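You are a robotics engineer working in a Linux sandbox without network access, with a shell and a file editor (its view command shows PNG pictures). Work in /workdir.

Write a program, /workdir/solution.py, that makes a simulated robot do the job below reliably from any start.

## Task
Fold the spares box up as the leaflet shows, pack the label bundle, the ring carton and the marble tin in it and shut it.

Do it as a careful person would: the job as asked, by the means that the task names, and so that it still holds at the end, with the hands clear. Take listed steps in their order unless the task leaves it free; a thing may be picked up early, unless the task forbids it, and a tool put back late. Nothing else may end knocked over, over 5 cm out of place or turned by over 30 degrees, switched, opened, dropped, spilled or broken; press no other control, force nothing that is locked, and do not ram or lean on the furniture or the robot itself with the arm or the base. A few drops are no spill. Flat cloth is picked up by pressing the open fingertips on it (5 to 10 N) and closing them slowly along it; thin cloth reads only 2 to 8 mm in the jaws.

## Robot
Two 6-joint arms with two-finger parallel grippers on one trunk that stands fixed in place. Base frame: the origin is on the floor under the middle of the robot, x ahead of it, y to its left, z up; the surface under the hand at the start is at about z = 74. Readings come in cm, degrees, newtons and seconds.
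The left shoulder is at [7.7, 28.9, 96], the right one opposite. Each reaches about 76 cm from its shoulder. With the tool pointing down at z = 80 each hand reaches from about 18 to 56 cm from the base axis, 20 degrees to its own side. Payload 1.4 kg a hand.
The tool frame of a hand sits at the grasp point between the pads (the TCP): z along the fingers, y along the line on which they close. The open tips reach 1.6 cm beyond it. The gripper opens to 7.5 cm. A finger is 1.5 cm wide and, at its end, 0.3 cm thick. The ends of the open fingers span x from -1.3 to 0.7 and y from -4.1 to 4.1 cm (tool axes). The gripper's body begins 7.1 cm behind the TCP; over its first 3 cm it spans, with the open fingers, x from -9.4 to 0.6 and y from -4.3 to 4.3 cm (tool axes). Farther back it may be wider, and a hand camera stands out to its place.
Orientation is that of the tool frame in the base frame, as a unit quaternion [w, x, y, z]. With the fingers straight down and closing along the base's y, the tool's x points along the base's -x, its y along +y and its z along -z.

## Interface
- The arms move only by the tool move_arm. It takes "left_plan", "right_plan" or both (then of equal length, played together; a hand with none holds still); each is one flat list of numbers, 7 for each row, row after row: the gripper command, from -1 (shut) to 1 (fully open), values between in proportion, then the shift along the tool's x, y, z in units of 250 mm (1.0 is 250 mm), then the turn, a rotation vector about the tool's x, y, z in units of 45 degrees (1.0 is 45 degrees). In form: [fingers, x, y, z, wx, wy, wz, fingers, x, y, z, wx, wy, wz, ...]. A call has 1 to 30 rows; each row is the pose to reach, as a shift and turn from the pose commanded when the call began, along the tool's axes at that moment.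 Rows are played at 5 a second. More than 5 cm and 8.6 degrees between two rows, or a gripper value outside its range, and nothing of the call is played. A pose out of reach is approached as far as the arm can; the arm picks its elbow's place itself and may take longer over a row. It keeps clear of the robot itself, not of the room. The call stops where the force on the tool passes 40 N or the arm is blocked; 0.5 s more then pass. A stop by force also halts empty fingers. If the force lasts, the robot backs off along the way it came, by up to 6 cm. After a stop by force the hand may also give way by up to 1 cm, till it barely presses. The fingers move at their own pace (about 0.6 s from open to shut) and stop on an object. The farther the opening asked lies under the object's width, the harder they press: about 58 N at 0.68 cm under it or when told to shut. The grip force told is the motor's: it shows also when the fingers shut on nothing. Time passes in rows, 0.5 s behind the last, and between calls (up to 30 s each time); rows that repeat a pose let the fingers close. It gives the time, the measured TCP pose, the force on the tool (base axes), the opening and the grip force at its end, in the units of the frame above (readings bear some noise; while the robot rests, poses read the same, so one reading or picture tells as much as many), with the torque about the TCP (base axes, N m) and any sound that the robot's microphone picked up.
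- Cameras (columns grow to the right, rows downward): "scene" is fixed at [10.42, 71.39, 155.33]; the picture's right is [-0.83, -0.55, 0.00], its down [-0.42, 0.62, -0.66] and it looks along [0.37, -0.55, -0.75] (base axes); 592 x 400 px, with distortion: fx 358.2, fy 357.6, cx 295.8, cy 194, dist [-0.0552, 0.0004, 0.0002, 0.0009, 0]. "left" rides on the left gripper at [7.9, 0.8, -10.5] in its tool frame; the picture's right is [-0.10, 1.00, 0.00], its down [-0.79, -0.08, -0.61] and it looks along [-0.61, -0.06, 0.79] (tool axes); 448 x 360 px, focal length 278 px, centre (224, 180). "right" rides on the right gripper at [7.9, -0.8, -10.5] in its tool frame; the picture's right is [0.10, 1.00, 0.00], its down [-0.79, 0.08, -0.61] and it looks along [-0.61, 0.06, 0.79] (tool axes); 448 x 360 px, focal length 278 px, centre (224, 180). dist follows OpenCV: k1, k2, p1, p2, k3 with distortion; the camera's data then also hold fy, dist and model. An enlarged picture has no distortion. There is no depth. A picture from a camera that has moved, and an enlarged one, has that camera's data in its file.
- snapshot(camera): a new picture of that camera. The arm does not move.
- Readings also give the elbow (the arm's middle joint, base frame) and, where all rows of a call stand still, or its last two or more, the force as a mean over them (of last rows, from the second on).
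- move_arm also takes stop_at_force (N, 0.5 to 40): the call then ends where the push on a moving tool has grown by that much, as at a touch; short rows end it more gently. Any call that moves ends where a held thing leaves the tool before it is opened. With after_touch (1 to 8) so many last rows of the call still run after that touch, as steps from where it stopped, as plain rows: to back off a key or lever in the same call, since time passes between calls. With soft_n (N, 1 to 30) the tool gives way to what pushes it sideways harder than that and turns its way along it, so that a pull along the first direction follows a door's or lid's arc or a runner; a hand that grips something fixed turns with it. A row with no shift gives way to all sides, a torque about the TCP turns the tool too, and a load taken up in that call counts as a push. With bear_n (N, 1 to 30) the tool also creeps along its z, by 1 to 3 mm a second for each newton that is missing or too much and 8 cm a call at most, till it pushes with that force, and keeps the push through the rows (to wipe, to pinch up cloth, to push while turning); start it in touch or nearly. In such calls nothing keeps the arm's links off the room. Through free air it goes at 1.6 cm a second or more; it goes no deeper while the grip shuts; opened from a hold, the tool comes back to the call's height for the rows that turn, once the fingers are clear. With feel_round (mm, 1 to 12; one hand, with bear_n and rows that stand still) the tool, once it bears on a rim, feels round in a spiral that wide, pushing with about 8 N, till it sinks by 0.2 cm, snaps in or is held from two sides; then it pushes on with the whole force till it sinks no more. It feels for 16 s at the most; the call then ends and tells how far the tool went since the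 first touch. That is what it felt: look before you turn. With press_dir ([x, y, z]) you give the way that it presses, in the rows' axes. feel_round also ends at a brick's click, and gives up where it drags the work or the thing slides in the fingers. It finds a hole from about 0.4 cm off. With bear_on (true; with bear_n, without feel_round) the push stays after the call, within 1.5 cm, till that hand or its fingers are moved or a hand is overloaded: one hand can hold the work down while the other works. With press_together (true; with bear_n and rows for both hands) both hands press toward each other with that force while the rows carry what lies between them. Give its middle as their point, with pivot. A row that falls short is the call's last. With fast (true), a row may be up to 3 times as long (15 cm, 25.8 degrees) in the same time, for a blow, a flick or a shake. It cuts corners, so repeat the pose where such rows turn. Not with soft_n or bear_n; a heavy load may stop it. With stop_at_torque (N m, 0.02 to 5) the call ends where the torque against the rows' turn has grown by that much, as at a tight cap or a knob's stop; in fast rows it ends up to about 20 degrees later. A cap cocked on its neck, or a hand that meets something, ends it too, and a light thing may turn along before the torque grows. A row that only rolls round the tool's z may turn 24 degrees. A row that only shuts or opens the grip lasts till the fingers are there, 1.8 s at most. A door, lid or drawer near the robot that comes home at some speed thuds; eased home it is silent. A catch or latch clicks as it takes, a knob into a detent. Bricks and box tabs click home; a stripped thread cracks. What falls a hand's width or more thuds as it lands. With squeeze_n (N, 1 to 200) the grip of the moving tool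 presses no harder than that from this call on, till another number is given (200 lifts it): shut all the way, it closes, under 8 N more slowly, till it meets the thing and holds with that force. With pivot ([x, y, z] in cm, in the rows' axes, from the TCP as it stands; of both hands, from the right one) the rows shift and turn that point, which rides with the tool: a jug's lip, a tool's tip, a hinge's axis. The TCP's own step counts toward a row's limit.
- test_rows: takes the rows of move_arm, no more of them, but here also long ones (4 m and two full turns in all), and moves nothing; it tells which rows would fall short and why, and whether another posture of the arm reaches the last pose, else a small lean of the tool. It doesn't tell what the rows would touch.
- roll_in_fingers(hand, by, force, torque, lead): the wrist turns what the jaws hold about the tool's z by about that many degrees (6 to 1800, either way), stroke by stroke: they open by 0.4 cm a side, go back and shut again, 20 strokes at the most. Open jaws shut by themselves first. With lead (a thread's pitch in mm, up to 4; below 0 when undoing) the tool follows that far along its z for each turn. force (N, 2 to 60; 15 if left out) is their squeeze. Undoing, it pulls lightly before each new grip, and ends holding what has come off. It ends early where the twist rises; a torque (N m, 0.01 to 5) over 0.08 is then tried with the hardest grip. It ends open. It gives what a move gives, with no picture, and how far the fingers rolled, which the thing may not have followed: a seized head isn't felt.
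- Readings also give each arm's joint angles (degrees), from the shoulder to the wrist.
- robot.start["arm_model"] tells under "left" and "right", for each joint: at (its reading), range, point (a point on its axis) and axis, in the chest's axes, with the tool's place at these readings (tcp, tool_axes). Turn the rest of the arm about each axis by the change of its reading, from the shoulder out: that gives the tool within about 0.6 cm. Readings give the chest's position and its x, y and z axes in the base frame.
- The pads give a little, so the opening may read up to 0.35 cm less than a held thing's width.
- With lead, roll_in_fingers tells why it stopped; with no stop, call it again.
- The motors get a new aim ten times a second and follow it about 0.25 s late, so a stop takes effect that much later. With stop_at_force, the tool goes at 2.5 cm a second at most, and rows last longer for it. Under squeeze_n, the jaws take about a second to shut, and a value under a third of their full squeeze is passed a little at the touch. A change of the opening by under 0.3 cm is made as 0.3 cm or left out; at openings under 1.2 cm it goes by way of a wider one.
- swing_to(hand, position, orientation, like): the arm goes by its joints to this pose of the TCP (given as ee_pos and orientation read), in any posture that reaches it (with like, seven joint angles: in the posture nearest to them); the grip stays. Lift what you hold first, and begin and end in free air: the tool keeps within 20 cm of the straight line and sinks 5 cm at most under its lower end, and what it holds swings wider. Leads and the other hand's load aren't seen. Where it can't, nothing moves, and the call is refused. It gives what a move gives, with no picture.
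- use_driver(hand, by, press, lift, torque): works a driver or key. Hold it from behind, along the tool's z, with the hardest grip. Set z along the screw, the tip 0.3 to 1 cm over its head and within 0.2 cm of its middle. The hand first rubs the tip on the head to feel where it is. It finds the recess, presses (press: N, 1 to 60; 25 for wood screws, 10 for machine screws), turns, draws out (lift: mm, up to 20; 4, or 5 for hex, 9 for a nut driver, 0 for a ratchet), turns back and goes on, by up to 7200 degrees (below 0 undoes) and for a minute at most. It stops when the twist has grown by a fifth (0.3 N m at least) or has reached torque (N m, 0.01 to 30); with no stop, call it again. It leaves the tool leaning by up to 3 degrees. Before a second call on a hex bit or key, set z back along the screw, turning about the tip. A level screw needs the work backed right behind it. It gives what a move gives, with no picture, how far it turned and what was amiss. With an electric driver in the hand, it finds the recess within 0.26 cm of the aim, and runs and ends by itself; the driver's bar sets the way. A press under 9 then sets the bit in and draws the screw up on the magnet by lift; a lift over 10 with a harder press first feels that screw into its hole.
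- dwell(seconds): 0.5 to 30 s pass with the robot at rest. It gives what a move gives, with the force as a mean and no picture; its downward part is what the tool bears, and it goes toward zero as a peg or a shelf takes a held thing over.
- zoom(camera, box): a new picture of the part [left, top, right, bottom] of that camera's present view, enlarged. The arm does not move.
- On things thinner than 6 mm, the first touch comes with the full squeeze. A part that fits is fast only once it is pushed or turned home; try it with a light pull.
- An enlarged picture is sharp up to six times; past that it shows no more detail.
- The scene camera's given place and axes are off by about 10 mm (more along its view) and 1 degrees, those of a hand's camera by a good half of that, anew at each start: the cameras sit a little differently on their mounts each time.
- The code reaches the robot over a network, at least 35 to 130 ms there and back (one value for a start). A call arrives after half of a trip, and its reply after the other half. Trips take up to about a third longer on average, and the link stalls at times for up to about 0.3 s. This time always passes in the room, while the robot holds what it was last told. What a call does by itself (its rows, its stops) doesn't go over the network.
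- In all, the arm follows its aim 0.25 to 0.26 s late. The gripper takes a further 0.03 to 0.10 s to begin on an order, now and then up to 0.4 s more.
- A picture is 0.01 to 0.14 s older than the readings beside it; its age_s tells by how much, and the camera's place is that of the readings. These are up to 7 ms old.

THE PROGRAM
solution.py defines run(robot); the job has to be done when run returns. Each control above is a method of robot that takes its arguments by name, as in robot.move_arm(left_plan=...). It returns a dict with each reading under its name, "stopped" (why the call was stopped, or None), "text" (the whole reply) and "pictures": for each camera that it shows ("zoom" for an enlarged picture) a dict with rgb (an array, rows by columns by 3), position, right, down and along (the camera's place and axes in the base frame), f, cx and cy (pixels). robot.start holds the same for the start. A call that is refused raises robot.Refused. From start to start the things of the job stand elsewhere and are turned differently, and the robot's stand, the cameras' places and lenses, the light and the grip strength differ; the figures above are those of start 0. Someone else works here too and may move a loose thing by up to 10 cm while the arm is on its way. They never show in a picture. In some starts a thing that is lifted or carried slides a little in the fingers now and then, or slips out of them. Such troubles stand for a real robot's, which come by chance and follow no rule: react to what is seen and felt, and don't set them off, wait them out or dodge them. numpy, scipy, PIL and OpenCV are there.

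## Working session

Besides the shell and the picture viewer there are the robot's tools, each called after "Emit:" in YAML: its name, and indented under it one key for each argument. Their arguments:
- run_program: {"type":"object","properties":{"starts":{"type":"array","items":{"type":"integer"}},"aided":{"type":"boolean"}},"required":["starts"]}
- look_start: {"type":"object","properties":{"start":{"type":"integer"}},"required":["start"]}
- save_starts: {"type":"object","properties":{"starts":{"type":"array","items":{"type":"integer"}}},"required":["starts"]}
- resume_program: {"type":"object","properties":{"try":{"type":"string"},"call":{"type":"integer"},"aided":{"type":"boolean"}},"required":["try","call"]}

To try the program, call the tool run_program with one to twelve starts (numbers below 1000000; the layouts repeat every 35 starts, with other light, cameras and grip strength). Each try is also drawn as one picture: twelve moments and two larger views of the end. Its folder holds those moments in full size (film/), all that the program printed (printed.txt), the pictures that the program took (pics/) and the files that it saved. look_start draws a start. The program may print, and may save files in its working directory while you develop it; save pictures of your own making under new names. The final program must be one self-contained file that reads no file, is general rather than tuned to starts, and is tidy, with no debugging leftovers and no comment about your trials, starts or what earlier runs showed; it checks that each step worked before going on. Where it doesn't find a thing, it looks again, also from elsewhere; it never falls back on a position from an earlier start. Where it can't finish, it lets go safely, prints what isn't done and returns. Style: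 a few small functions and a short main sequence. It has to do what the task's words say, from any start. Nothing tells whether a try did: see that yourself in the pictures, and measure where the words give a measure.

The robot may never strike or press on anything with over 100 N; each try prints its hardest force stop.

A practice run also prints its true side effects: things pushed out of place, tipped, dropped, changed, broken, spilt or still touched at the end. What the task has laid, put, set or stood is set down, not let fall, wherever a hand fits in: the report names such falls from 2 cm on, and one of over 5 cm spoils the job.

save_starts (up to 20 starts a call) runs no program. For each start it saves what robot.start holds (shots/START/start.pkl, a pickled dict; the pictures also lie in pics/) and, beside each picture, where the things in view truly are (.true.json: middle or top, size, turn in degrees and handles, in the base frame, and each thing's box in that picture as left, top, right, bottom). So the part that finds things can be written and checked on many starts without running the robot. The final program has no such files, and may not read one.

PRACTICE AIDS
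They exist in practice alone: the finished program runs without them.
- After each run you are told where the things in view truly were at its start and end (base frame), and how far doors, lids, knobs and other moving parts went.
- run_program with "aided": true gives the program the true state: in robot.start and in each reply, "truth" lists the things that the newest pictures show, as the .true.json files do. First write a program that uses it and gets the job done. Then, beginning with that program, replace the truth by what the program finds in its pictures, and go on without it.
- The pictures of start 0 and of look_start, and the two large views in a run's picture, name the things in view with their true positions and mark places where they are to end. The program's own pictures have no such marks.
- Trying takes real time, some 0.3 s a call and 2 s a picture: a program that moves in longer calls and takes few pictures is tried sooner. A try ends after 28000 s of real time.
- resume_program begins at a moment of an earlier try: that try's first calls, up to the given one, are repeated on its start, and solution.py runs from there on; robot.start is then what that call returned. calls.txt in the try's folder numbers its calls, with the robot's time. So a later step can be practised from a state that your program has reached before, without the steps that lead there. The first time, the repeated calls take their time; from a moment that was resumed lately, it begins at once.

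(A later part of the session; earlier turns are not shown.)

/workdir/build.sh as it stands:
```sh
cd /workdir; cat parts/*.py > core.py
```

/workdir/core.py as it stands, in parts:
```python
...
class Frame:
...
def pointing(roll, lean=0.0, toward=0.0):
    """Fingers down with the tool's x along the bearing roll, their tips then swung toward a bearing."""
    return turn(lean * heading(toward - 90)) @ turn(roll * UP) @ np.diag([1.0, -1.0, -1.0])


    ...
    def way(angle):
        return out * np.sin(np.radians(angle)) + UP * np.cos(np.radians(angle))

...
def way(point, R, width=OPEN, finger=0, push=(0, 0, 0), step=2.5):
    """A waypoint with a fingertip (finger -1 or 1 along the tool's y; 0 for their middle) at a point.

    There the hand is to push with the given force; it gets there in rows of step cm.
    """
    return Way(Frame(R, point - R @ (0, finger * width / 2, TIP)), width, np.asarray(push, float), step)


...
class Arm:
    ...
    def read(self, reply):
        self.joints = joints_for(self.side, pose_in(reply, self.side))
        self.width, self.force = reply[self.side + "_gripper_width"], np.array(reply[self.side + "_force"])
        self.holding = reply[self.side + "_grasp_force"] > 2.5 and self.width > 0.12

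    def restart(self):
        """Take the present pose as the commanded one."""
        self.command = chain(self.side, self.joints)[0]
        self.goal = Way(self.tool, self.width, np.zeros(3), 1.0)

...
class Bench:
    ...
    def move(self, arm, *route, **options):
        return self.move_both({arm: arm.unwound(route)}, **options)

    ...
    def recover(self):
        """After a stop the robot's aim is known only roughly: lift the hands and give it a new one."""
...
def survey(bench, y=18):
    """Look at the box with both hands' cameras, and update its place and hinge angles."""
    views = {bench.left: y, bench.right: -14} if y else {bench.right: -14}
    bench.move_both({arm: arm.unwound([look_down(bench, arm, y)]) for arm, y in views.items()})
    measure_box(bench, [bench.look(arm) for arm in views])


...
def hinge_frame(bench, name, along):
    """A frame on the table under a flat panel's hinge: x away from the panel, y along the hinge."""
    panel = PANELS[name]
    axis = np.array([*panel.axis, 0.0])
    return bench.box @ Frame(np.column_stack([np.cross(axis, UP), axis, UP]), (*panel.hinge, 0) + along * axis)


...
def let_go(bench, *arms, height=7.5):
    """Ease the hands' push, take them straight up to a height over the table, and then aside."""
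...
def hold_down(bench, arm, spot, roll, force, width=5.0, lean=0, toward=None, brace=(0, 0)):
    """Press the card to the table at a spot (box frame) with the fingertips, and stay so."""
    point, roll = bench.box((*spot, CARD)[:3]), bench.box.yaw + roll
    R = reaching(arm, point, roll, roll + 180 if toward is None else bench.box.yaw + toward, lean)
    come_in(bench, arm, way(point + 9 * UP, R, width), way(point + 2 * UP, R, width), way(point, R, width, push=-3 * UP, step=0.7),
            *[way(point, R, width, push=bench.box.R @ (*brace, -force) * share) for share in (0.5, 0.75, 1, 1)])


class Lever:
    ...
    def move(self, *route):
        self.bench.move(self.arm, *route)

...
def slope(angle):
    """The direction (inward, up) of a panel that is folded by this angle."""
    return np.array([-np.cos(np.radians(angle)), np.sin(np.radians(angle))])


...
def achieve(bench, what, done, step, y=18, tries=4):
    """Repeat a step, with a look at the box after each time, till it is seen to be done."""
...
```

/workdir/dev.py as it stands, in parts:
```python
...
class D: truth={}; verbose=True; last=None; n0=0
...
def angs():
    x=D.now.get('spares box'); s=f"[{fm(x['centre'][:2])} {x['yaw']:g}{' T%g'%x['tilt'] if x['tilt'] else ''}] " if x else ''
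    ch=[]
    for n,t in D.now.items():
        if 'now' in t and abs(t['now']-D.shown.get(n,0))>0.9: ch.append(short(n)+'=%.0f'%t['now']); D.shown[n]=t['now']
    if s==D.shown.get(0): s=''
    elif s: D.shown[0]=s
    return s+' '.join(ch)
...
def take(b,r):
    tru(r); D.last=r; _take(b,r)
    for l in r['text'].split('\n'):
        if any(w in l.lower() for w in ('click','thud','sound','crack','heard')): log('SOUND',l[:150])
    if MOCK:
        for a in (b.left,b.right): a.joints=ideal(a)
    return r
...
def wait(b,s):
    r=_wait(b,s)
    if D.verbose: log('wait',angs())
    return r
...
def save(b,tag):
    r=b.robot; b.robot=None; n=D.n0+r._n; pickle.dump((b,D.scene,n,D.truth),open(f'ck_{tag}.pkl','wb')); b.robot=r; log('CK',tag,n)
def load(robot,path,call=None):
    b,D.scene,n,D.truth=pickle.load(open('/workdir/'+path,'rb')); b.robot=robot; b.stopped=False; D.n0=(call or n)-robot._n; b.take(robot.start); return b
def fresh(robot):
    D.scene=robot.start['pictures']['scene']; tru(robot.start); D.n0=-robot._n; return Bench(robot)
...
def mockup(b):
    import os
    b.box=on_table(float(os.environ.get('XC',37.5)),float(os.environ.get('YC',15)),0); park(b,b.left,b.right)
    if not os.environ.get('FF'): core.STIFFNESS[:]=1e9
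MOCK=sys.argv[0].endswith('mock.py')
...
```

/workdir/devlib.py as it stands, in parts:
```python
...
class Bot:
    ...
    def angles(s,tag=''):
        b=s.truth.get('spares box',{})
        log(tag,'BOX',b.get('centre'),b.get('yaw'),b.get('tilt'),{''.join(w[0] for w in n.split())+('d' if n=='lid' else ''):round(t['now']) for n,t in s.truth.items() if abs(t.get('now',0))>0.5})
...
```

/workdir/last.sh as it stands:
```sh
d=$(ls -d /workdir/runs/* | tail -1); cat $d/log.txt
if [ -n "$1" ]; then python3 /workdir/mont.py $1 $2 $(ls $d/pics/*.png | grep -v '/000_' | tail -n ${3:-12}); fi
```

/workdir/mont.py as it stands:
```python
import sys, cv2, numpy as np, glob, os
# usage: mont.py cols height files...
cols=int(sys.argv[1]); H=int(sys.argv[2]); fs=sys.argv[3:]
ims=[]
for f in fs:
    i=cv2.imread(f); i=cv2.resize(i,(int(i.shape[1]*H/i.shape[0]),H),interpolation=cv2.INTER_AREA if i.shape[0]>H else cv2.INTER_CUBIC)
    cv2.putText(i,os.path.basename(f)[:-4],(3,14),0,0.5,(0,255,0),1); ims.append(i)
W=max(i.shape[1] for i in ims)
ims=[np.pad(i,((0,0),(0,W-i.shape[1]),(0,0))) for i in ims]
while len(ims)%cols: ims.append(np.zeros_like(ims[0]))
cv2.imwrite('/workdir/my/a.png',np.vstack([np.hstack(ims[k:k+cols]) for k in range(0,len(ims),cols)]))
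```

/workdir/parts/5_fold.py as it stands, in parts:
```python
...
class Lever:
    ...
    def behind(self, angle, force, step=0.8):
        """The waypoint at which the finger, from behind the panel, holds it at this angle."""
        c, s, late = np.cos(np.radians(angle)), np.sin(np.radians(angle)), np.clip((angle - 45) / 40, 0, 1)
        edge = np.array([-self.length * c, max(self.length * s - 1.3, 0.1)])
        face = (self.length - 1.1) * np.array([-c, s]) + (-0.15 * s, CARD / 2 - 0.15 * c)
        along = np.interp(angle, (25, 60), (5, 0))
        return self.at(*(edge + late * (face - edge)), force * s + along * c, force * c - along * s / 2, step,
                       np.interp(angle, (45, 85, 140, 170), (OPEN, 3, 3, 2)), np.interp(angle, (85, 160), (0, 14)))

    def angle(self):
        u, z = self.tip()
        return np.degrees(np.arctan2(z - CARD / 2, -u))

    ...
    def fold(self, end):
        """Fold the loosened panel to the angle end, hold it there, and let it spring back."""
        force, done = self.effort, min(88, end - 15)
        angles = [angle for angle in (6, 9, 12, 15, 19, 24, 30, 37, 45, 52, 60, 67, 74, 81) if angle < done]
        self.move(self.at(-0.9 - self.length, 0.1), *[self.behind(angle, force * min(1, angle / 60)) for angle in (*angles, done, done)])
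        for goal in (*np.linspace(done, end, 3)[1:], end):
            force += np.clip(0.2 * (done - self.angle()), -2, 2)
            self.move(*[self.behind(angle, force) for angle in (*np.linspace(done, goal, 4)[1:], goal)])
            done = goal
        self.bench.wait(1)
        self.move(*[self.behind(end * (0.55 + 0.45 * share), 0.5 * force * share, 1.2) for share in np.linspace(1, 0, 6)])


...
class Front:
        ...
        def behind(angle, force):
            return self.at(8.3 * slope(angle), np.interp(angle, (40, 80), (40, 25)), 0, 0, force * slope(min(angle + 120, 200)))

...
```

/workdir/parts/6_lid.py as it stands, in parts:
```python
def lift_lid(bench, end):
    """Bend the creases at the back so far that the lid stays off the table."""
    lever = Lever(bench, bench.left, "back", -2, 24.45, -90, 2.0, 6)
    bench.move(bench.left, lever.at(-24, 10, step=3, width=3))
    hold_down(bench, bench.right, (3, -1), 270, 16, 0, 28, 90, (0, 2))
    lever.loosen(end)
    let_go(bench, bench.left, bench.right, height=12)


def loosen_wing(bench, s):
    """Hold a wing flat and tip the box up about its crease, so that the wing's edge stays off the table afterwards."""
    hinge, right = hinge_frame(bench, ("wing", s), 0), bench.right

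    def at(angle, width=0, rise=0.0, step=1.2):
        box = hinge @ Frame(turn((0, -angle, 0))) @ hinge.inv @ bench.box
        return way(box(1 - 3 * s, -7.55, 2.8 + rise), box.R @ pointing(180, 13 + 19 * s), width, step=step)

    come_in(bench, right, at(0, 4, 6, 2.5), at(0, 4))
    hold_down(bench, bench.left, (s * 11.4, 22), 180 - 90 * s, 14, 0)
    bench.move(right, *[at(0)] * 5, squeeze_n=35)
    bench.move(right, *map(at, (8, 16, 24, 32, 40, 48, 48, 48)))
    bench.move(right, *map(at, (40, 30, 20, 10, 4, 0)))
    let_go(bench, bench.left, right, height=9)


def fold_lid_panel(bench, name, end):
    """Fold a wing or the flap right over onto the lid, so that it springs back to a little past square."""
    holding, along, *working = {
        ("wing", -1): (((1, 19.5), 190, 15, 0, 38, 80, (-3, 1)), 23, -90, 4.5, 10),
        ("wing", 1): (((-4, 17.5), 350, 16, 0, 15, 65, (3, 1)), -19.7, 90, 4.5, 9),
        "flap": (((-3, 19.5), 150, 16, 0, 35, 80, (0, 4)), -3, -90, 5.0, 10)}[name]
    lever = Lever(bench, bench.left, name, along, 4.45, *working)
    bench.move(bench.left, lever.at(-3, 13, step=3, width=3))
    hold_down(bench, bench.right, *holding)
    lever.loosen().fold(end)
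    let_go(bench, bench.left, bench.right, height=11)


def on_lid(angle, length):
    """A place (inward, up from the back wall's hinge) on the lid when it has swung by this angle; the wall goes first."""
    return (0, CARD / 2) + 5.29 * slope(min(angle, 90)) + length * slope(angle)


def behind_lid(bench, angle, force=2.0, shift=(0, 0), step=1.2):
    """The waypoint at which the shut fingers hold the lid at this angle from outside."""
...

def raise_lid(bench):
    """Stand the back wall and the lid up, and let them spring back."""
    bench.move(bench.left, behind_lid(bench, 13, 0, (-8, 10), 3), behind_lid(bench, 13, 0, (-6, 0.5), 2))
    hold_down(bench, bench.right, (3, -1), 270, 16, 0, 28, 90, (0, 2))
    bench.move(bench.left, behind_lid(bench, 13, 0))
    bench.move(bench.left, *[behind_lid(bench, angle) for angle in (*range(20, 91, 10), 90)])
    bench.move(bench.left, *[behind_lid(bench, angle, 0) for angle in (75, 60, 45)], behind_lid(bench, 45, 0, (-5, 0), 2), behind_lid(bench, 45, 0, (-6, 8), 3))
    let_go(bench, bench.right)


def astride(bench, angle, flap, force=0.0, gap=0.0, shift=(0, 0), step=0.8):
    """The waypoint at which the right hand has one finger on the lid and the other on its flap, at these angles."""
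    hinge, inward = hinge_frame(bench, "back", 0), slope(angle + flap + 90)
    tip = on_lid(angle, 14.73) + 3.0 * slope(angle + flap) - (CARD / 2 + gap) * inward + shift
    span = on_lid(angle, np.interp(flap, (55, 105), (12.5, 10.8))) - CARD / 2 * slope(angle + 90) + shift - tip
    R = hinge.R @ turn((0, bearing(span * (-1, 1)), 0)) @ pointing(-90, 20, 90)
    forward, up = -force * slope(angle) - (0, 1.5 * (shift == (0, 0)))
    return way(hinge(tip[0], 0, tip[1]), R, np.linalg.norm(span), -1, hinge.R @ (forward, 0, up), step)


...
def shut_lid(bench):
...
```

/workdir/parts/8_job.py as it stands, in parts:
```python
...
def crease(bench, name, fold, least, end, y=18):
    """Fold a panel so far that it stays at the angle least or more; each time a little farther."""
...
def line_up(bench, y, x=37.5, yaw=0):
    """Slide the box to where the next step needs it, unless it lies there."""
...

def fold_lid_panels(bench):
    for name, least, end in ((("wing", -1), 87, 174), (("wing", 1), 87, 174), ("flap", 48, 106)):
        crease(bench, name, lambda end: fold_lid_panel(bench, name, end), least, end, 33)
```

```bash
cd /workdir; ./last.sh | cut -c1-130
```

```text
210 come_in r 3.6,-7.3,2.5 e-0.4,0.2,-0.3 F0,1,1 w4.0 
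212 come_in l -12.5,22.4,-0.3 e-1.1,0.4,-0.5 F2,0,15 w0.0 
213 loosen_wi r 3.8,-8.0,2.6 e-0.2,-0.4,-0.2 F-4,-2,0 w0.9 iw=89
214 loosen_wi r 3.7,-7.8,3.1 e-0.2,-0.2,-0.2 F6,2,-1 w0.9 [38.5,4.4 1 T2] llw=1
36.0 [0.06, 0.18, 0.14] [0.5, 1.2, 15.6]
215 loosen_wi r 3.6,-7.8,3.5 e-0.2,-0.2,-0.2 F7,3,-1 w0.9 [38.4,4.4 1 T3] llw=3
36.4 [0.02, 0.19, 0.06] [0.3, 1.6, 16.6]
216 loosen_wi r 3.4,-7.8,4.1 e-0.2,-0.2,-0.2 F6,3,-2 w0.9 [38.4,4.3 1 T5] llw=5
36.5 [0.05, 0.19, 0.06] [-0.5, 1.2, 17.8]
217 loosen_wi r 3.2,-7.8,4.7 e-0.2,-0.2,-0.2 F5,2,-1 w0.9 [38.3,4.3 1 T8] llw=7
36.8 [0.02, 0.18, 0.02] [-1.3, 1.5, 16.9]
218 loosen_wi r 2.9,-7.8,5.3 e-0.2,-0.2,-0.3 F5,2,0 w0.9 [38.2,4.3 0 T11] llw=10
36.7 [-0.04, 0.17, 0.08] [0.0, 1.5, 18.2]
219 loosen_wi r 2.5,-7.8,6.2 e-0.2,-0.2,-0.2 F5,2,0 w0.9 [38.0,4.3 0 T15] llw=14
36.3 [0.03, 0.24, 0.08] [-0.7, 1.4, 18.4]
220 loosen_wi r 1.6,-7.8,7.9 e-0.1,-0.2,-0.3 F5,2,-0 w0.9 [37.6,4.3 0 T23] llw=21
36.0 [-0.04, 0.24, 0.06] [-0.3, 1.7, 18.5]
221 loosen_wi r 0.4,-7.8,9.4 e-0.0,-0.2,-0.2 F4,2,-0 w0.9 [36.9,4.3 0 T31] llw=28
36.2 [-0.02, 0.26, 0.04] [0.0, 1.7, 17.7]
222 loosen_wi r -1.0,-7.8,10.8 e0.0,-0.2,-0.1 F3,2,0 w0.9 [36.1,4.3 0 T39] llw=36
36.7 [0.02, 0.27, 0.09] [0.1, 1.5, 18.7]
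223 loosen_wi r -2.6,-7.8,12.0 e0.0,-0.2,-0.0 F4,3,0 w0.9 [35.1,4.2 0 T47] llw=44 bw=-1
36.3 [-0.02, 0.28, 0.05] [0.5, 1.0, 18.0]
224 loosen_wi r 3.9,-7.8,2.5 e-0.1,-0.2,-0.3 F-7,-4,1 w0.9 [38.6,4.4 1] llw=-0 bw=0
225 release r 3.8,-7.8,2.5 e-0.1,-0.0,-0.0 F-3,-2,1 w3.4 [38.7,4.4 1] wt=90
226 let_go l -7.7,22.3,9.2 e-0.2,0.1,-0.2 F-3,1,-1 w0.0 r 3.4,-17.2,9.2 e-0.1,-0.2,-0.2 F6,1,-1 w3.4 [38.6,4.5 1] llw=9
229 survey [38.6,4.5 1] iw=89 wt=90 llw=9
```

```bash
cd /workdir; python3 - <<'EOF'
p='/workdir/parts/6_lid.py'; s=open(p).read()
s=s.replace('''    bench.move(right, *map(at, (8, 16, 24, 32, 40, 48, 48, 48)))
    bench.move(right, *map(at, (40, 30, 20, 10, 4, 0)))
    let_go(bench, bench.left, right, height=9)
''','''    bench.move(right, *map(at, (8, 16, 24, 32, 40, 44, 44, 44, 36, 28, 22)))
    let_go(bench, bench.left, height=12)
    bench.move(right, *map(at, (15, 8, 3, 0)))
    let_go(bench, right, height=9)
''')
s=s.replace("hold_down(bench, bench.left, (s * 11.4, 22), 180 - 90 * s, 14, 0)","hold_down(bench, bench.left, (s * 11.4 + 0.5, 22), 180 - 90 * s, 14, 0)")
open(p,'w').write(s)
EOF
sh build.sh
cat > solution.py <<'EOF'
import sys; sys.path.insert(0,'/workdir')
from dev import *
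core.measure_box=measure_cheat
@guard
def run(robot):
    if MOCK: b=fresh(robot); mockup(b)
    else: b=load(robot,'runs/088_start12/ck_shifted.pkl',209); D.now=dict(D.truth); angs(); D.seen=dict(D.shown)
    for s in (-1,1):
        achieve(b,'loosen',lambda: b.angles.get(('wing',s),0)>9,lambda: loosen_wing(b,s),33)
        fold_lid_panel(b,('wing',s),174); survey(b,33)
    fold_lid_panel(b,'flap',106); survey(b,33); save(b,'panels')
EOF
```

```text
(no output)
```

Emit:
resume_program:
  try: "088_start12"
  call: 209
  aided: true

```text
start 12: the program ran to its end; ended at 697 s after 72 calls; force stops 0; side effects: none; picture: runs/103_start12/film.png
truly, at the start (base frame, cm): spares box middle [37.0, 8.7, 74.1], turned -16.0 degrees; label bundle middle [49.8, -15.4, 74.9], turned -49.0 degrees; spares box inside top [37.1, 8.8, 74.3], turned -16.0 degrees; ring carton middle [26.5, -29.8, 75.0], turned 70.0 degrees; marble tin middle [33.3, -19.5, 75.0], turned 25.0 degrees; spindle gear middle [38.9, -33.5, 77.5], turned -90.0 degrees; spares box left front ear middle [21.8, 2.2, 74.1], turned to -0.0 degrees (shut 90.0, open 0.0); spares box left side middle [24.7, 12.3, 74.1], turned to 0.0 degrees (shut 90.0, open 0.0); spares box inner wall middle [32.4, -7.2, 74.1], turned to -0.0 degrees (shut 90.0, open 0.0); spindle gear middle [47.4, -33.5, 77.5], turned -90.0 degrees; spares box front wall middle [34.0, -1.5, 74.1], turned to -0.0 degrees (shut 90.0, open 0.0); spares box wall top middle [33.2, -4.3, 74.1], turned to -0.0 degrees (shut 90.0, open 0.0); big gear middle [29.4, -41.5, 77.0], turned -90.0 degrees; spares box left back ear middle [27.7, 22.4, 74.1], turned to 0.0 degrees (shut 90.0, open 0.0); idler gear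 middle [40.4, -42.5, 75.4], turned -90.0 degrees; spares box right front ear middle [46.3, -5.0, 74.1], turned to -0.0 degrees (shut 90.0, open 0.0)
truly, at the end (base frame, cm): spares box middle [39.3, 5.9, 74.2], turned 0.0 degrees; label bundle middle [49.8, -15.4, 74.9], turned -49.0 degrees; spares box inside top [39.3, 6.0, 74.3], turned 0.0 degrees; ring carton middle [26.5, -29.8, 75.0], turned 70.0 degrees; marble tin middle [33.3, -19.5, 75.0], turned 25.0 degrees; spares box wall top middle [39.3, -1.7, 79.5], turned to 88.8 degrees (shut 90.0, open 0.0); spares box lid flap middle [39.4, 35.0, 76.0], turned to 58.7 degrees (shut 90.0, open 0.0); spares box front wall middle [39.3, -2.1, 76.8], turned to 89.5 degrees (shut 90.0, open 0.0); spares box inner wall middle [39.3, -1.4, 76.9], turned to 90.5 degrees (shut 90.0, open 0.0); spares box left front ear middle [32.0, -1.7, 76.8], turned to 89.6 degrees (shut 90.0, open 0.0); spares box lid middle [39.3, 26.5, 74.1], turned to -0.0 degrees (shut 90.0, open 0.0); spares box right lid wing middle [48.7, 26.8, 76.2], turned to 99.3 degrees (shut 90.0, open 0.0); spares box left lid wing middle [28.2, 26.9, 75.6], turned to 43.6 degrees (shut 90.0, open 0.0); spares box left side middle [29.1, 5.9, 76.8], turned to 89.3 degrees (shut 90.0, open 0.0); spares box right side middle [49.5, 5.8, 76.8], turned to 89.3 degrees (shut 90.0, open 0.0); filling nozzle middle [40.9, 58.0, 76.5], turned -90.0 degrees
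truly, parts that move: spares box left front ear turns from 90 (shut) to 0 (open) degrees: -0 at the start, -0 to 89.6 on the way, 89.6 at the end; spares box left side turns from 90 (shut) to 0 (open) degrees: 0 at the start, 0 to 89.3 on the way, 89.3 at the end; spares box inner wall turns from 90 (shut) to 0 (open) degrees: -0 at the start, -0 to 92 on the way, 90.5 at the end; spares box front wall turns from 90 (shut) to 0 (open) degrees: -0 at the start, -0 to 89.9 on the way, 89.5 at the end; spares box wall top turns from 90 (shut) to 0 (open) degrees: -0 at the start, -0 to 90.9 on the way, 88.8 at the end; spares box left back ear turns from 90 (shut) to 0 (open) degrees: 0 at the start, 0 to 92.5 on the way, 92.4 at the end; spares box right front ear turns from 90 (shut) to 0 (open) degrees: -0 at the start, -0 to -0 on the way, -0 at the end; spares box lid flap turns from 90 (shut) to 0 (open) degrees: 0 at the start, 0 to 105.9 on the way, 58.7 at the end
```

```bash
cd /workdir; ./last.sh | cut -c1-130
```

```text
210 come_in r 3.6,-7.3,2.4 e-0.4,0.2,-0.4 F-0,0,1 w4.0 
212 come_in l -11.9,22.5,-0.2 e-1.0,0.5,-0.5 F-0,-0,15 w0.0 
213 loosen_wi r 3.9,-8.0,2.9 e-0.1,-0.4,0.1 F2,2,1 w0.9 iw=90
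214 loosen_wi r 1.9,-7.9,7.6 e-0.1,-0.3,-0.2 F-3,-4,0 w0.9 [37.8,4.3 1 T21] llw=21
215 let_go l -7.3,22.5,11.8 e0.2,0.1,-0.2 F-2,0,-1 w0.0 [37.6,4.4 1 T20] llw=18
216 loosen_wi r 4.0,-7.3,2.8 e-0.0,0.2,-0.0 F-5,-4,1 w0.9 [38.5,5.0 1] llw=16
217 release r 3.8,-7.4,2.6 e-0.2,-0.1,-0.2 F-2,-1,1 w3.4 wt=90
218 let_go r 3.3,-17.3,9.3 e-0.3,-0.2,-0.1 F5,1,0 w3.4 
221 survey [38.5,5.0 1] iw=89 wt=90 llw=16
222 fold_lid_ l -11.5,23.2,13.1 e-0.3,0.2,-0.1 F1,1,0 w3.0 
224 come_in r 0.1,19.3,-0.0 e-0.9,-0.2,-0.3 F2,-4,17 w0.0 [38.6,5.3 1] 
225 come_in l -12.0,22.9,2.3 e-0.7,-0.1,-0.2 F2,-1,2 w7.5 
226 fold l -8.3,23.0,3.7 e0.2,0.0,0.0 F-4,1,-1 w3.1 llw=78
227 fold l -7.7,22.9,2.5 e-1.5,-0.1,-0.7 F-4,-0,4 w3.1 llw=84
228 fold l -8.5,22.9,-0.2 e-3.0,-0.1,-1.2 F-3,1,10 w2.2 llw=65
229 fold l -8.4,22.9,-0.2 e-3.0,-0.1,-1.2 F-6,0,5 w2.2 
wait 
231 fold l -9.0,23.2,3.2 e-0.9,0.2,-0.5 F-1,-0,-4 w2.9 [38.3,5.6 0] llw=69
232 let_go l -7.2,23.4,10.8 e0.0,0.2,-0.2 F-3,2,-1 w2.9 r 0.0,-16.1,10.7 e0.1,-0.0,-0.3 F2,1,-2 w0.0 [38.4,5.6 0] llw=44
235 survey [38.4,5.6 0] llw=44
236 come_in r -2.2,-7.8,2.6 e-0.2,-0.2,-0.2 F0,-0,2 w4.0 
237 come_in l 11.3,21.9,-0.1 e-0.6,-0.1,-0.4 F-3,-1,17 w0.0 
238 loosen_wi r -2.1,-7.5,2.6 e-0.1,0.0,-0.2 F-1,-1,-0 w0.9 iw=91
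239 loosen_wi r -1.2,-7.8,5.3 e-1.1,-0.3,-1.7 F6,6,-6 w0.9 [39.1,5.4 1 T5] rlw=4 wt=88 iw=92 ld=9
240 let_go l 5.9,22.2,12.0 e-0.3,0.3,-0.0 F4,-1,1 w0.0 [39.9,5.5 0 T3] ld=-0 rlw=11 lf=1 bw=-4
241 loosen_wi r -1.9,-7.9,3.8 e0.1,-0.4,1.0 F2,0,4 w0.9 [39.1,5.2 0 T10] wt=89 iw=91
242 release r -2.1,-8.3,3.6 e-0.1,-0.4,-0.2 F-0,0,-1 w3.5 [39.2,5.2 0] 
243 let_go r -1.6,-16.7,10.1 e0.5,0.5,0.5 F1,3,-1 w3.5 bw=-0
246 survey [39.2,5.2 0] iw=90 wt=89 rlw=11 lf=1
247 fold_lid_ l 10.9,19.7,12.9 e-0.3,0.0,-0.3 F-6,1,0 w3.0 
249 come_in r -4.7,16.6,0.0 e-0.7,-0.9,-0.3 F-4,-2,23 w0.0 
250 come_in l 11.1,19.5,2.3 e-0.2,-0.2,-0.3 F1,-1,1 w7.5 [39.2,5.3 0] 
251 fold l 8.3,19.5,3.8 e-0.2,-0.2,0.1 F2,1,-1 w3.1 rlw=89
252 fold l 6.2,19.7,2.9 e0.1,-0.0,-0.3 F-1,1,3 w3.1 rlw=130
253 fold l 5.5,19.7,1.0 e0.1,-0.0,-0.0 F1,0,8 w2.0 rlw=172
254 fold l 5.5,19.7,1.0 e0.0,-0.0,-0.0 F-0,0,8 w2.0 
wait 
256 fold l 7.9,19.9,3.5 e-0.1,0.2,-0.2 F4,0,-1 w2.9 rlw=101
257 let_go l 5.2,20.1,10.8 e0.0,0.2,-0.2 F4,-0,0 w2.9 r -4.8,-16.7,11.1 e-0.1,0.0,0.1 F1,2,-0 w0.0 [39.2,5.2 0] rlw=99
260 survey rlw=99
261 fold_lid_ l -3.2,29.7,13.0 e-0.2,0.2,-0.2 F-3,-2,0 w3.0 
263 come_in r -3.7,19.3,-0.0 e-0.7,-0.2,-0.3 F-3,-10,21 w0.0 [39.3,5.8 0] 
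264 come_in l -3.5,28.8,3.6 e-0.5,-0.1,-0.3 F0,0,2 w5.0 
265 meet_edge l -3.3,29.9,0.3 e-0.3,0.1,-0.2 F1,-1,7 w7.5 
266 meet_edge l -3.1,29.2,0.3 e-0.1,-0.1,-0.0 F2,7,6 w7.5 
267 meet_edge l -3.1,29.2,0.3 e-0.1,-0.1,0.2 F1,9,13 w7.5 
268 pry l -3.3,28.7,1.3 e-0.3,-0.2,-0.3 F0,11,-4 w7.5 lf=12
269 pry l -3.3,28.4,2.3 e-0.3,0.1,-0.2 F1,11,-1 w7.5 lf=27
270 pry l -3.3,27.7,3.4 e-0.3,-0.0,0.1 F-0,10,1 w7.5 lf=43
271 pry l -2.9,30.5,2.1 e0.1,0.0,-0.2 F-3,-2,2 w7.5 lf=18
272 fold l -3.5,26.7,3.6 e-0.5,-0.6,-0.1 F1,4,-4 w3.0 lf=93
273 fold l -3.4,26.8,3.6 e-0.4,0.1,-0.2 F-2,3,-2 w3.0 [39.3,5.9 0] 
274 fold l -3.4,26.3,3.6 e-0.4,0.1,-0.1 F-2,2,-0 w3.0 lf=100
275 fold l -3.3,26.1,3.7 e-0.3,-0.2,-0.0 F-2,4,-1 w3.0 lf=105
wait lf=106
277 fold l -3.2,27.8,2.8 e-0.2,0.1,-0.2 F-0,0,2 w6.0 lf=60
278 let_go l -3.4,28.0,11.0 e-0.3,0.2,-0.0 F1,-1,-2 w6.0 r -3.4,-16.3,10.8 e0.1,-0.1,-0.2 F3,0,-0 w0.0 lf=59
281 survey [39.3,5.9 0] lf=59
CK panels 281
```

```bash
cd /workdir; python3 - <<'EOF'
p='/workdir/parts/5_fold.py'; s=open(p).read()
old=s[s.index("        for goal in (*np.linspace(done, end, 3)[1:], end):"):s.index("        self.bench.wait(1)\n        self.move(*[self.behind(end * (0.55")]
new='''        for attempt in range(8):
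            lag = done - self.angle()
            force, goal = min(force + np.clip(0.2 * lag, -2, 2), 11), min(end, done + np.clip(32 - 1.5 * lag, 0, 30))
            self.move(*[self.behind(angle, force) for angle in (*np.linspace(done, goal, 4)[1:], goal)])
            if done == end:
                break
            done = goal
'''
s=s.replace(old,new)
s=s.replace('''        along = np.interp(angle, (25, 60), (5, 0))
        return self.at(*(edge + late * (face - edge)), force * s + along * c, force * c - along * s / 2, step,
''','''        along = np.interp(angle, (25, 60, 85, 120, 160), (5, 0, 0, -0.4 * force, 0))
        return self.at(*(edge + late * (face - edge)), force * s + along * c, force * c - along * s / 2, step,
''')
open(p,'w').write(s)
p='/workdir/parts/6_lid.py'; s=open(p).read()
s=s.replace("*[at(0)] * 5, squeeze_n=35","*[at(0)] * 5, squeeze_n=200")
s=s.replace("23, -90, 4.5, 10)","23, -90, 5.2, 10)")
open(p,'w').write(s)
EOF
sh build.sh
cat > solution.py <<'EOF'
import sys; sys.path.insert(0,'/workdir')
from dev import *
core.measure_box=measure_cheat
@guard
def run(robot):
    b=load(robot,'runs/088_start12/ck_shifted.pkl',221); b.take(robot.start)
    for a in (b.left,b.right): a.restart()
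    b.stopped=True; b.recover(); survey(b,33)
    fold_lid_panel(b,('wing',-1),174); survey(b,33)
EOF
```

```text
(no output)
```

Emit:
resume_program:
  try: "103_start12"
  call: 221
  aided: true

```text
start 12: the program ran to its end; ended at 581 s after 22 calls; force stops 0; side effects: none; picture: runs/104_start12/film.png
truly, at the start (base frame, cm): spares box middle [37.0, 8.7, 74.1], turned -16.0 degrees; label bundle middle [49.8, -15.4, 74.9], turned -49.0 degrees; spares box inside top [37.1, 8.8, 74.3], turned -16.0 degrees; ring carton middle [26.5, -29.8, 75.0], turned 70.0 degrees; marble tin middle [33.3, -19.5, 75.0], turned 25.0 degrees; spindle gear middle [38.9, -33.5, 77.5], turned -90.0 degrees; spares box left front ear middle [21.8, 2.2, 74.1], turned to -0.0 degrees (shut 90.0, open 0.0); spares box left side middle [24.7, 12.3, 74.1], turned to 0.0 degrees (shut 90.0, open 0.0); spares box inner wall middle [32.4, -7.2, 74.1], turned to -0.0 degrees (shut 90.0, open 0.0); spindle gear middle [47.4, -33.5, 77.5], turned -90.0 degrees; spares box front wall middle [34.0, -1.5, 74.1], turned to -0.0 degrees (shut 90.0, open 0.0); spares box wall top middle [33.2, -4.3, 74.1], turned to -0.0 degrees (shut 90.0, open 0.0); big gear middle [29.4, -41.5, 77.0], turned -90.0 degrees; spares box left back ear middle [27.7, 22.4, 74.1], turned to 0.0 degrees (shut 90.0, open 0.0); idler gear middle [40.4, -42.5, 75.4], turned -90.0 degrees; spares box right front ear middle [46.3, -5.0, 74.1], turned to -0.0 degrees (shut 90.0, open 0.0)
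truly, at the end (base frame, cm): spares box middle [38.6, 5.3, 74.2], turned 1.0 degrees; label bundle middle [49.8, -15.4, 74.9], turned -49.0 degrees; spares box inside top [38.6, 5.5, 74.3], turned 1.0 degrees; ring carton middle [26.5, -29.8, 75.0], turned 70.0 degrees; marble tin middle [33.3, -19.5, 75.0], turned 25.0 degrees; spares box wall top middle [38.7, -2.3, 79.5], turned to 89.8 degrees (shut 90.0, open 0.0); spares box front wall middle [38.7, -2.6, 76.8], turned to 89.5 degrees (shut 90.0, open 0.0); spares box inner wall middle [38.7, -1.9, 76.8], turned to 89.4 degrees (shut 90.0, open 0.0); spares box left front ear middle [31.5, -2.4, 76.8], turned to 89.6 degrees (shut 90.0, open 0.0); spares box lid flap middle [38.1, 35.5, 74.2], turned to 0.0 degrees (shut 90.0, open 0.0); spares box lid middle [38.2, 25.9, 74.1], turned to 0.0 degrees (shut 90.0, open 0.0); spares box left lid wing middle [28.6, 26.1, 76.2], turned to 92.1 degrees (shut 90.0, open 0.0); spares box left side middle [28.4, 5.1, 76.8], turned to 89.3 degrees (shut 90.0, open 0.0); spares box right side middle [48.8, 5.5, 76.8], turned to 89.3 degrees (shut 90.0, open 0.0); spares box right lid wing middle [50.0, 26.4, 74.2], turned to 0.2 degrees (shut 90.0, open 0.0); filling nozzle middle [40.9, 58.0, 76.5], turned -90.0 degrees
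truly, parts that move: spares box left front ear turns from 90 (shut) to 0 (open) degrees: -0 at the start, -0 to 89.6 on the way, 89.6 at the end; spares box left side turns from 90 (shut) to 0 (open) degrees: 0 at the start, 0 to 89.3 on the way, 89.3 at the end; spares box inner wall turns from 90 (shut) to 0 (open) degrees: -0 at the start, -0 to 90 on the way, 89.4 at the end; spares box front wall turns from 90 (shut) to 0 (open) degrees: -0 at the start, -0 to 89.9 on the way, 89.5 at the end; spares box wall top turns from 90 (shut) to 0 (open) degrees: -0 at the start, -0 to 90.9 on the way, 89.8 at the end; spares box left back ear turns from 90 (shut) to 0 (open) degrees: 0 at the start, 0 to 92.5 on the way, 92.5 at the end; spares box right front ear turns from 90 (shut) to 0 (open) degrees: -0 at the start, -0 to -0 on the way, -0 at the end; spares box lid flap turns from 90 (shut) to 0 (open) degrees: 0 at the start, 0 to 0 on the way, 0 at the end
```

```bash
cd /workdir; ./last.sh | cut -c1-130
```

```text
222 recover l -0.3,32.8,17.1 e-0.2,-0.2,0.3 F1,0,-0 w0.0 r 0.0,-13.6,17.4 e-0.1,0.2,0.4 F4,1,1 w0.0 [38.5,5.0 1] wt=90 fw=90 iw=89
  pic lfe=90
227 survey [38.5,5.0 1] lfe=90 ls=89 iw=89 fw=90 wt=90 lbe=92 rfe=90 llw=16 rbe=88 rs=89
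228 fold_lid_ l -11.5,23.1,13.2 e-0.2,0.1,-0.0 F2,1,1 w3.0 
230 come_in r -0.1,19.1,-0.0 e-1.1,-0.4,-0.3 F3,-4,19 w0.0 [38.6,5.3 1] 
231 come_in l -12.2,22.9,2.4 e-0.8,-0.1,-0.2 F0,-1,1 w7.5 
232 fold l -7.6,23.1,3.9 e0.8,0.1,0.2 F-3,-1,-3 w3.2 llw=88
233 fold l -7.3,22.9,3.6 e-0.5,-0.1,0.1 F-4,-0,4 w3.2 llw=92
234 fold l -5.9,23.0,3.3 e0.4,-0.0,0.1 F-2,1,3 w3.2 llw=117
235 fold l -5.6,23.0,1.9 e-0.0,-0.0,0.0 F-2,0,6 w2.2 llw=143
236 fold l -5.3,22.9,1.0 e0.2,-0.1,0.0 F0,-1,6 w1.9 llw=161
237 fold l -5.4,23.0,1.0 e0.1,0.0,-0.0 F0,-1,3 w1.9 
wait 
239 fold l -7.8,23.1,3.7 e0.3,0.1,-0.0 F0,1,-2 w2.9 llw=94
240 let_go l -7.2,23.3,10.7 e-0.1,0.2,-0.3 F-3,-0,-1 w2.9 r -0.4,-16.3,10.9 e0.0,-0.2,-0.1 F3,2,-0 w0.0 llw=92
243 survey [38.6,5.3 1] llw=92
```

```bash
cd /workdir; ls my | head -50; grep -nE "raise_lid|shut_lid|come_in|let_go|see |\{" runs/086_start17/log.txt | tail -32 | cut -c1-150; cat runs/087_start17/log.txt | cut -c1-170
```

```text
6_lid_shovel.py
a.png
body.pkl
exp_lift.py
hitM.npy
hits.pkl
ov.png
sol_sides.py
sol_sides2.py
15:293 raise_lid l -1.7,26.6,2.0 e0.3,-0.0,0.6 F4,2,-2 w0.0 ld=5 bw=11
16:294 raise_lid l -1.7,20.3,13.6 e0.3,-0.2,1.1 F3,2,-1 w0.0 ld=17 bw=37
17:296 raise_lid l -2.5,7.6,15.7 e-0.5,-0.6,0.8 F4,2,-0 w0.0 bw=81 rbe=89
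18:298 raise_lid l -2.3,6.0,15.1 e-0.3,0.1,0.4 F-4,3,1 w0.0 ld=13 lf=34 bw=89
19:300 raise_lid l 3.2,30.4,17.8 e5.2,2.6,-1.6 F1,-1,-1 w0.0 lf=44 rbe=85 bw=34 lbe=84 ld=5
20:301 let_go r 5.1,-15.9,9.9 e0.2,-0.2,0.3 F4,1,1 w0.0 
21:see  
22: {'bw': 34, 'ls': 89, 'fw': 90, 'lbe': 84, 'wt': 90, 'rs': 89, 'lfe': 90, 'iw': 89, 'rbe': 85, 'rfe': 90, 'ld': 5, 'llw': 95, 'rlw': 98, 'lf': 44}
24:303 come_in r 10.1,-3.7,4.8 e-0.4,-0.5,-0.7 F1,-1,12 w0.0 
25:304 shut_lid l -2.4,6.0,15.3 e-0.4,-0.5,0.5 F-1,0,-1 w0.0 [39.1,2.6 -9] ld=12 rbe=90 bw=90
26:306 shut_lid l -2.3,8.0,7.8 e-0.3,0.2,0.2 F1,2,3 w5.5 [39.0,2.5 -9] ld=19 lbe=90
27:308 shut_lid l -2.4,7.1,6.9 e-0.4,0.4,0.1 F2,4,0 w5.8 [38.1,1.3 -2] ld=21
28:310 shut_lid l -2.3,6.9,6.1 e-0.3,0.6,-0.2 F-0,3,3 w5.5 [37.7,0.5 3] ld=18
29:312 shut_lid r 1.9,-5.8,15.0 e-0.1,-0.3,0.4 F0,-0,2 w4.0 [36.4,-5.5 -8] ld=9 bw=59 lbe=87 rbe=87
30:314 shut_lid l -2.1,6.0,6.0 e-0.1,-0.1,-0.1 F-2,0,1 w5.5 r 1.8,-5.7,12.4 e-0.2,-0.4,-0.3 F-1,0,0 w4.0 [36.4,-5.6 -8] 
31:316 shut_lid l -2.1,5.7,6.1 e-0.1,-0.3,0.1 F-1,1,1 w5.5 r 2.0,-5.1,11.6 e0.0,0.1,-0.2 F-0,-2,2 w4.0 bw=60
32:318 shut_lid l -2.1,5.7,6.1 e-0.1,-0.3,0.2 F-2,1,0 w5.5 r 2.2,-4.3,11.5 e0.2,0.5,0.3 F-1,-1,0 w4.0 
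33:320 shut_lid l -2.2,5.0,6.2 e-0.2,-1.0,0.3 F-0,1,0 w5.5 r 1.8,-3.7,11.1 e-0.2,0.8,0.6 F-3,-2,1 w4.0 [36.1,-6.2 -8] 
34:322 shut_lid l -2.3,4.4,6.4 e-0.3,-1.4,0.9 F1,1,-1 w5.5 r 2.3,-3.3,10.2 e0.3,1.6,1.4 F-0,1,1 w4.0 [35.9,-6.4 -9 T1] bw=62
35:324 shut_lid l -2.3,4.6,5.8 e-0.3,-1.2,0.6 F-3,-0,0 w5.5 r 2.0,-3.7,8.4 e-0.0,1.4,1.2 F0,1,2 w4.0 [35.9,-6.6 -10] 
36:326 shut_lid l -2.2,6.0,4.5 e-0.2,0.3,-0.5 F-1,-1,1 w5.5 r 2.0,-7.5,13.4 e0.0,-0.1,0.5 F-0,0,-1 w4.0 bw=58
37:328 shut_lid r 1.9,-3.4,11.2 e-0.1,0.0,0.3 F-3,-3,-0 w0.0 
38:329 shut_lid l -2.3,5.8,4.5 e-0.3,0.1,-0.3 F-1,1,0 w5.5 r 1.4,-5.3,7.1 e-0.6,-0.9,-0.7 F1,0,3 w0.0 
39:331 shut_lid l -2.4,5.4,4.4 e-0.4,-0.3,-0.1 F-1,1,0 w5.5 r 1.3,-5.4,5.6 e-0.7,-0.8,-0.8 F-1,-0,2 w0.0 [35.9,-6.7 -11] bw=60
40:333 shut_lid l -2.5,5.4,4.2 e-0.5,-0.3,-0.1 F-2,1,0 w5.5 r 1.0,-5.8,4.2 e-1.0,-1.2,-1.1 F-0,1,2 w0.0 
41:335 shut_lid l -2.4,5.5,4.2 e-0.4,-0.2,-0.1 F-3,1,-0 w5.5 r 1.2,-5.8,4.1 e-0.8,-1.2,-1.0 F-0,-1,-0 w0.0 
42:337 shut_lid r 2.0,-4.4,9.2 e-0.0,-0.2,0.4 F1,-1,-1 w0.0 
43:339 shut_lid l -1.9,7.4,6.8 e0.5,-0.1,0.7 F4,-1,-1 w5.5 [35.9,-6.8 -11] bw=58
44:341 let_go l -2.8,13.2,14.4 e0.1,0.2,0.4 F3,0,0 w5.5 r 4.6,-16.2,14.5 e0.4,-0.2,0.5 F4,1,1 w0.0 [36.0,-6.9 -12] ld=7 rbe=86 bw=47
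45:see  
47:see  
48: {'bw': 47, 'ls': 89, 'fw': 90, 'lbe': 87, 'wt': 90, 'rs': 89, 'lfe': 90, 'iw': 89, 'rbe': 86, 'rfe': 90, 'ld': 7, 'llw': 95, 'rlw': 98, 'lf': 44}
302 come_in r 10.1,-3.7,4.8 e-0.4,-0.5,-0.7 F2,-1,12 w0.0 [39.1,2.6 -10] rs=89 lf=44 wt=90 fw=90 rbe=85 ld=5 rlw=98 bw=34 llw=95 ls=89
303 shut_lid l -0.3,6.0,14.9 e-0.3,-0.6,0.5 F-0,2,-2 w0.0 [39.1,2.6 -9] ld=12 rbe=90 bw=90 lbe=90
305 shut_lid l -0.5,1.5,11.8 e-0.5,-0.1,0.4 F0,1,2 w0.0 ld=44
307 shut_lid r 10.2,-13.8,13.2 e0.1,-0.1,0.4 F4,0,-0 w0.0 
308 shut_lid l -0.4,1.1,9.7 e-0.4,-0.2,0.6 F0,0,3 w0.0 ld=58
310 shut_lid r -0.2,-6.5,10.7 e-0.2,-0.5,0.2 F2,4,1 w5.0 [39.0,2.5 -10] ld=65
312 shut_lid l -0.1,8.0,4.7 e-0.1,-0.3,0.5 F-1,-0,1 w0.0 lf=46
314 shut_lid l -0.1,7.9,4.6 e-0.1,-0.4,0.4 F-3,1,-0 w0.0 r -0.5,-5.8,10.0 e-0.5,-0.3,-0.0 F3,2,1 w5.0 lf=65
316 shut_lid l -0.2,7.8,4.4 e-0.2,-0.5,0.2 F-3,2,1 w0.0 r -0.6,-5.2,9.4 e-0.6,-0.2,-0.2 F2,1,0 w4.8 lf=78 ld=68
318 shut_lid l -0.2,7.8,4.4 e-0.2,-0.5,0.2 F-4,3,2 w0.0 r -0.6,-4.8,9.0 e-0.6,-0.1,-0.2 F2,-1,0 w4.8 lf=92 ld=69
320 shut_lid l -0.2,7.8,4.4 e-0.2,-0.6,0.2 F-3,4,4 w0.0 r -0.7,-4.4,8.5 e-0.7,-0.1,-0.1 F2,-2,1 w4.5 lf=104 ld=71
322 shut_lid l -0.2,7.8,4.4 e-0.2,-0.6,0.2 F-1,5,3 w0.0 r -0.7,-4.3,7.6 e-0.7,0.1,-0.1 F1,-3,2 w4.5 lf=110 ld=74
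324 shut_lid l -0.2,7.8,4.4 e-0.2,-0.5,0.2 F-3,4,2 w0.0 r -0.7,-4.6,7.0 e-0.7,0.1,0.1 F-1,-2,3 w4.5 lf=108 ld=78
326 shut_lid l -0.2,8.0,4.3 e-0.2,-0.4,0.1 F-2,0,1 w0.0 r -0.1,-6.9,8.0 e-0.1,-0.0,0.1 F-1,-2,0 w5.4 [38.9,1.2 -8] lf=93 bw=86 ld=79
  pic [38.9,1.1 -8] 
328 shut_lid l -0.2,7.9,4.4 e-0.2,-0.4,0.2 F-3,-0,0 w0.0 r -0.2,-7.5,6.5 e-0.2,-0.4,-0.3 F1,0,4 w5.4 [38.8,1.1 -8] lf=92 ld=86
330 shut_lid l -0.1,7.9,4.4 e-0.1,-0.4,0.2 F-1,-0,1 w0.0 r -0.3,-7.7,5.2 e-0.3,-0.6,-0.6 F1,0,2 w5.4 [38.8,1.0 -8] bw=88 lf=87 ld=93
332 shut_lid l -0.1,7.9,4.4 e-0.1,-0.4,0.2 F-3,-1,0 w0.0 r -0.3,-7.7,4.7 e-0.3,-0.5,-0.4 F-1,-0,5 w5.4 lf=85 ld=95
334 shut_lid l -0.1,8.0,4.4 e-0.1,-0.4,0.2 F-2,-1,1 w0.0 r -0.4,-7.7,4.6 e-0.4,-0.5,-0.2 F-1,-1,10 w5.4 
336 shut_lid l 0.0,10.6,4.4 e0.0,0.2,0.2 F-2,-1,1 w0.0 r -0.3,-7.6,4.7 e-0.3,-0.5,-0.2 F-1,-2,8 w5.4 
338 shut_lid r 0.0,-7.3,7.4 e0.0,-0.2,0.3 F-0,-0,-2 w5.4 
340 let_go l -0.2,13.4,14.4 e0.2,0.2,0.4 F4,1,-0 w0.0 r 2.2,-17.5,14.4 e0.3,-0.5,0.4 F2,1,1 w5.4 
see  
wait 
see  
 {'bw': 88, 'ls': 90, 'fw': 90, 'lbe': 90, 'wt': 90, 'rs': 90, 'lfe': 90, 'iw': 89, 'rbe': 90, 'rfe': 90, 'ld': 95, 'llw': 95, 'rlw': 98, 'lf': 85}
```

```bash
cd /workdir; python3 - <<'EOF'
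p='/workdir/parts/6_lid.py'; s=open(p).read()
old=s[s.index("def lift_lid"):s.index("def loosen_wing")]
s=s.replace(old,"")
old=s[s.index("def raise_lid"):s.index("def astride")]
new='''def behind_flap(bench, angle, force=2.5, gap=0.0, step=1.0):
    """The waypoint at which the shut fingers hold the lid at this angle by its folded flap."""
    hinge, flap = hinge_frame(bench, "back", 0), angle + bench.angles["flap"]
    u, z = on_lid(angle, 14.73) + 1.8 * slope(flap) - (0.3 + gap, 0)
    return way(hinge(u, 0, z), hinge.R @ pointing(-90, 45), 0, 0, hinge.R @ (force, 0, 0.5 * force), step)


def raise_lid(bench):
    """Stand the back wall and the lid up, and let them spring back."""
    left, start = bench.left, max(bench.angles.get("back", 0) + bench.angles.get("lid", 0), 0)
    bench.move(left, behind_lid(bench, 13, 0, (-9, 12), 3), behind_lid(bench, 13, 0, (-8, 1.5), 2))
    hold_down(bench, bench.right, (3, -1), 270, 16, 0, 28, 90, (0, 2))
    if start < 10:
        bench.move(left, behind_flap(bench, start, 0, 1.5), *[behind_flap(bench, angle) for angle in (start, start, 10, 20, 30, 40, 40)])
        bench.move(left, behind_flap(bench, 30, 0), behind_flap(bench, 15, 0, 1), behind_flap(bench, 15, 0, 3), behind_lid(bench, 13, 0, (-6, 0.5), 2))
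    bench.move(left, behind_lid(bench, 13, 0), *[behind_lid(bench, angle) for angle in (*range(20, 91, 10), 90)])
    bench.move(left, *[behind_lid(bench, angle, 0) for angle in (75, 60, 45)], behind_lid(bench, 45, 0, (-7, -1), 2), behind_lid(bench, 45, 0, (-10, 8), 3))
    let_go(bench, bench.right)


'''
s=s.replace(old,new)
s="# ---------------------------------------------------------------- the lid\n\n"+s.lstrip("\n")
open(p,'w').write(s)
p='/workdir/parts/8_job.py'; s=open(p).read()
old=s[s.index("def fold_lid_panels"):]
new='''def fold_lid(bench):
    for s in (-1, 1):
        line_up(bench, 3, 37.2)
        achieve(bench, "loosen a wing", lambda: bench.angles.get(("wing", s), 0) > 8, lambda: loosen_wing(bench, s), 33)
        crease(bench, ("wing", s), lambda end: fold_lid_panel(bench, ("wing", s), end), 87, 174, 33)
    crease(bench, "flap", lambda end: fold_lid_panel(bench, "flap", end), 42, 98, 33)
    achieve(bench, "raise the lid", lambda: bench.angles.get("back", 0) > 22, lambda: raise_lid(bench), 33)
'''
s=s.replace(old,new)
open(p,'w').write(s)
EOF
sh build.sh
cat > solution.py <<'EOF'
import sys; sys.path.insert(0,'/workdir')
from dev import *
core.measure_box=measure_cheat
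@guard
def run(robot):
    if MOCK: b=fresh(robot); mockup(b); b.angles['flap']=52; raise_lid(b); survey(b,33); shut_lid(b); return
    b=load(robot,'runs/088_start12/ck_shifted.pkl',243)
    for a in (b.left,b.right): a.restart()
    b.stopped=True; b.recover(); survey(b,33)
    fold_lid(b); save(b,'raised'); shut_lid(b); survey(b,18); save(b,'shut')
EOF
YC=3 XC=37.2 FF=1 GAP=2.0 python3 mock.py 17; tail -2 tmp/log.txt
```

```text
call 2 limit left 1.1 6 [37. 40. 89.] [-31.  46.  75.  87.  52. -41.]
call 8 limit left 1.0 21 [39. 37. 95.] [-27.  35.  75.  87.  52. -36.]
call 10 limit left 1.0 1 [37. 36. 95.] [-23.  32.  78.  87.  57. -46.]
start 17 calls 35
34 shut_lid r 0.0,-7.0,7.0 e0.0,0.0,0.0 F1,1,-0 w5.5 
35 let_go l 0.1,13.0,14.0 e0.0,-0.0,0.0 F0,0,-0 w0.0 r 0.0,-17.0,14.0 e0.0,0.0,0.0 F1,1,-0 w5.5 
```

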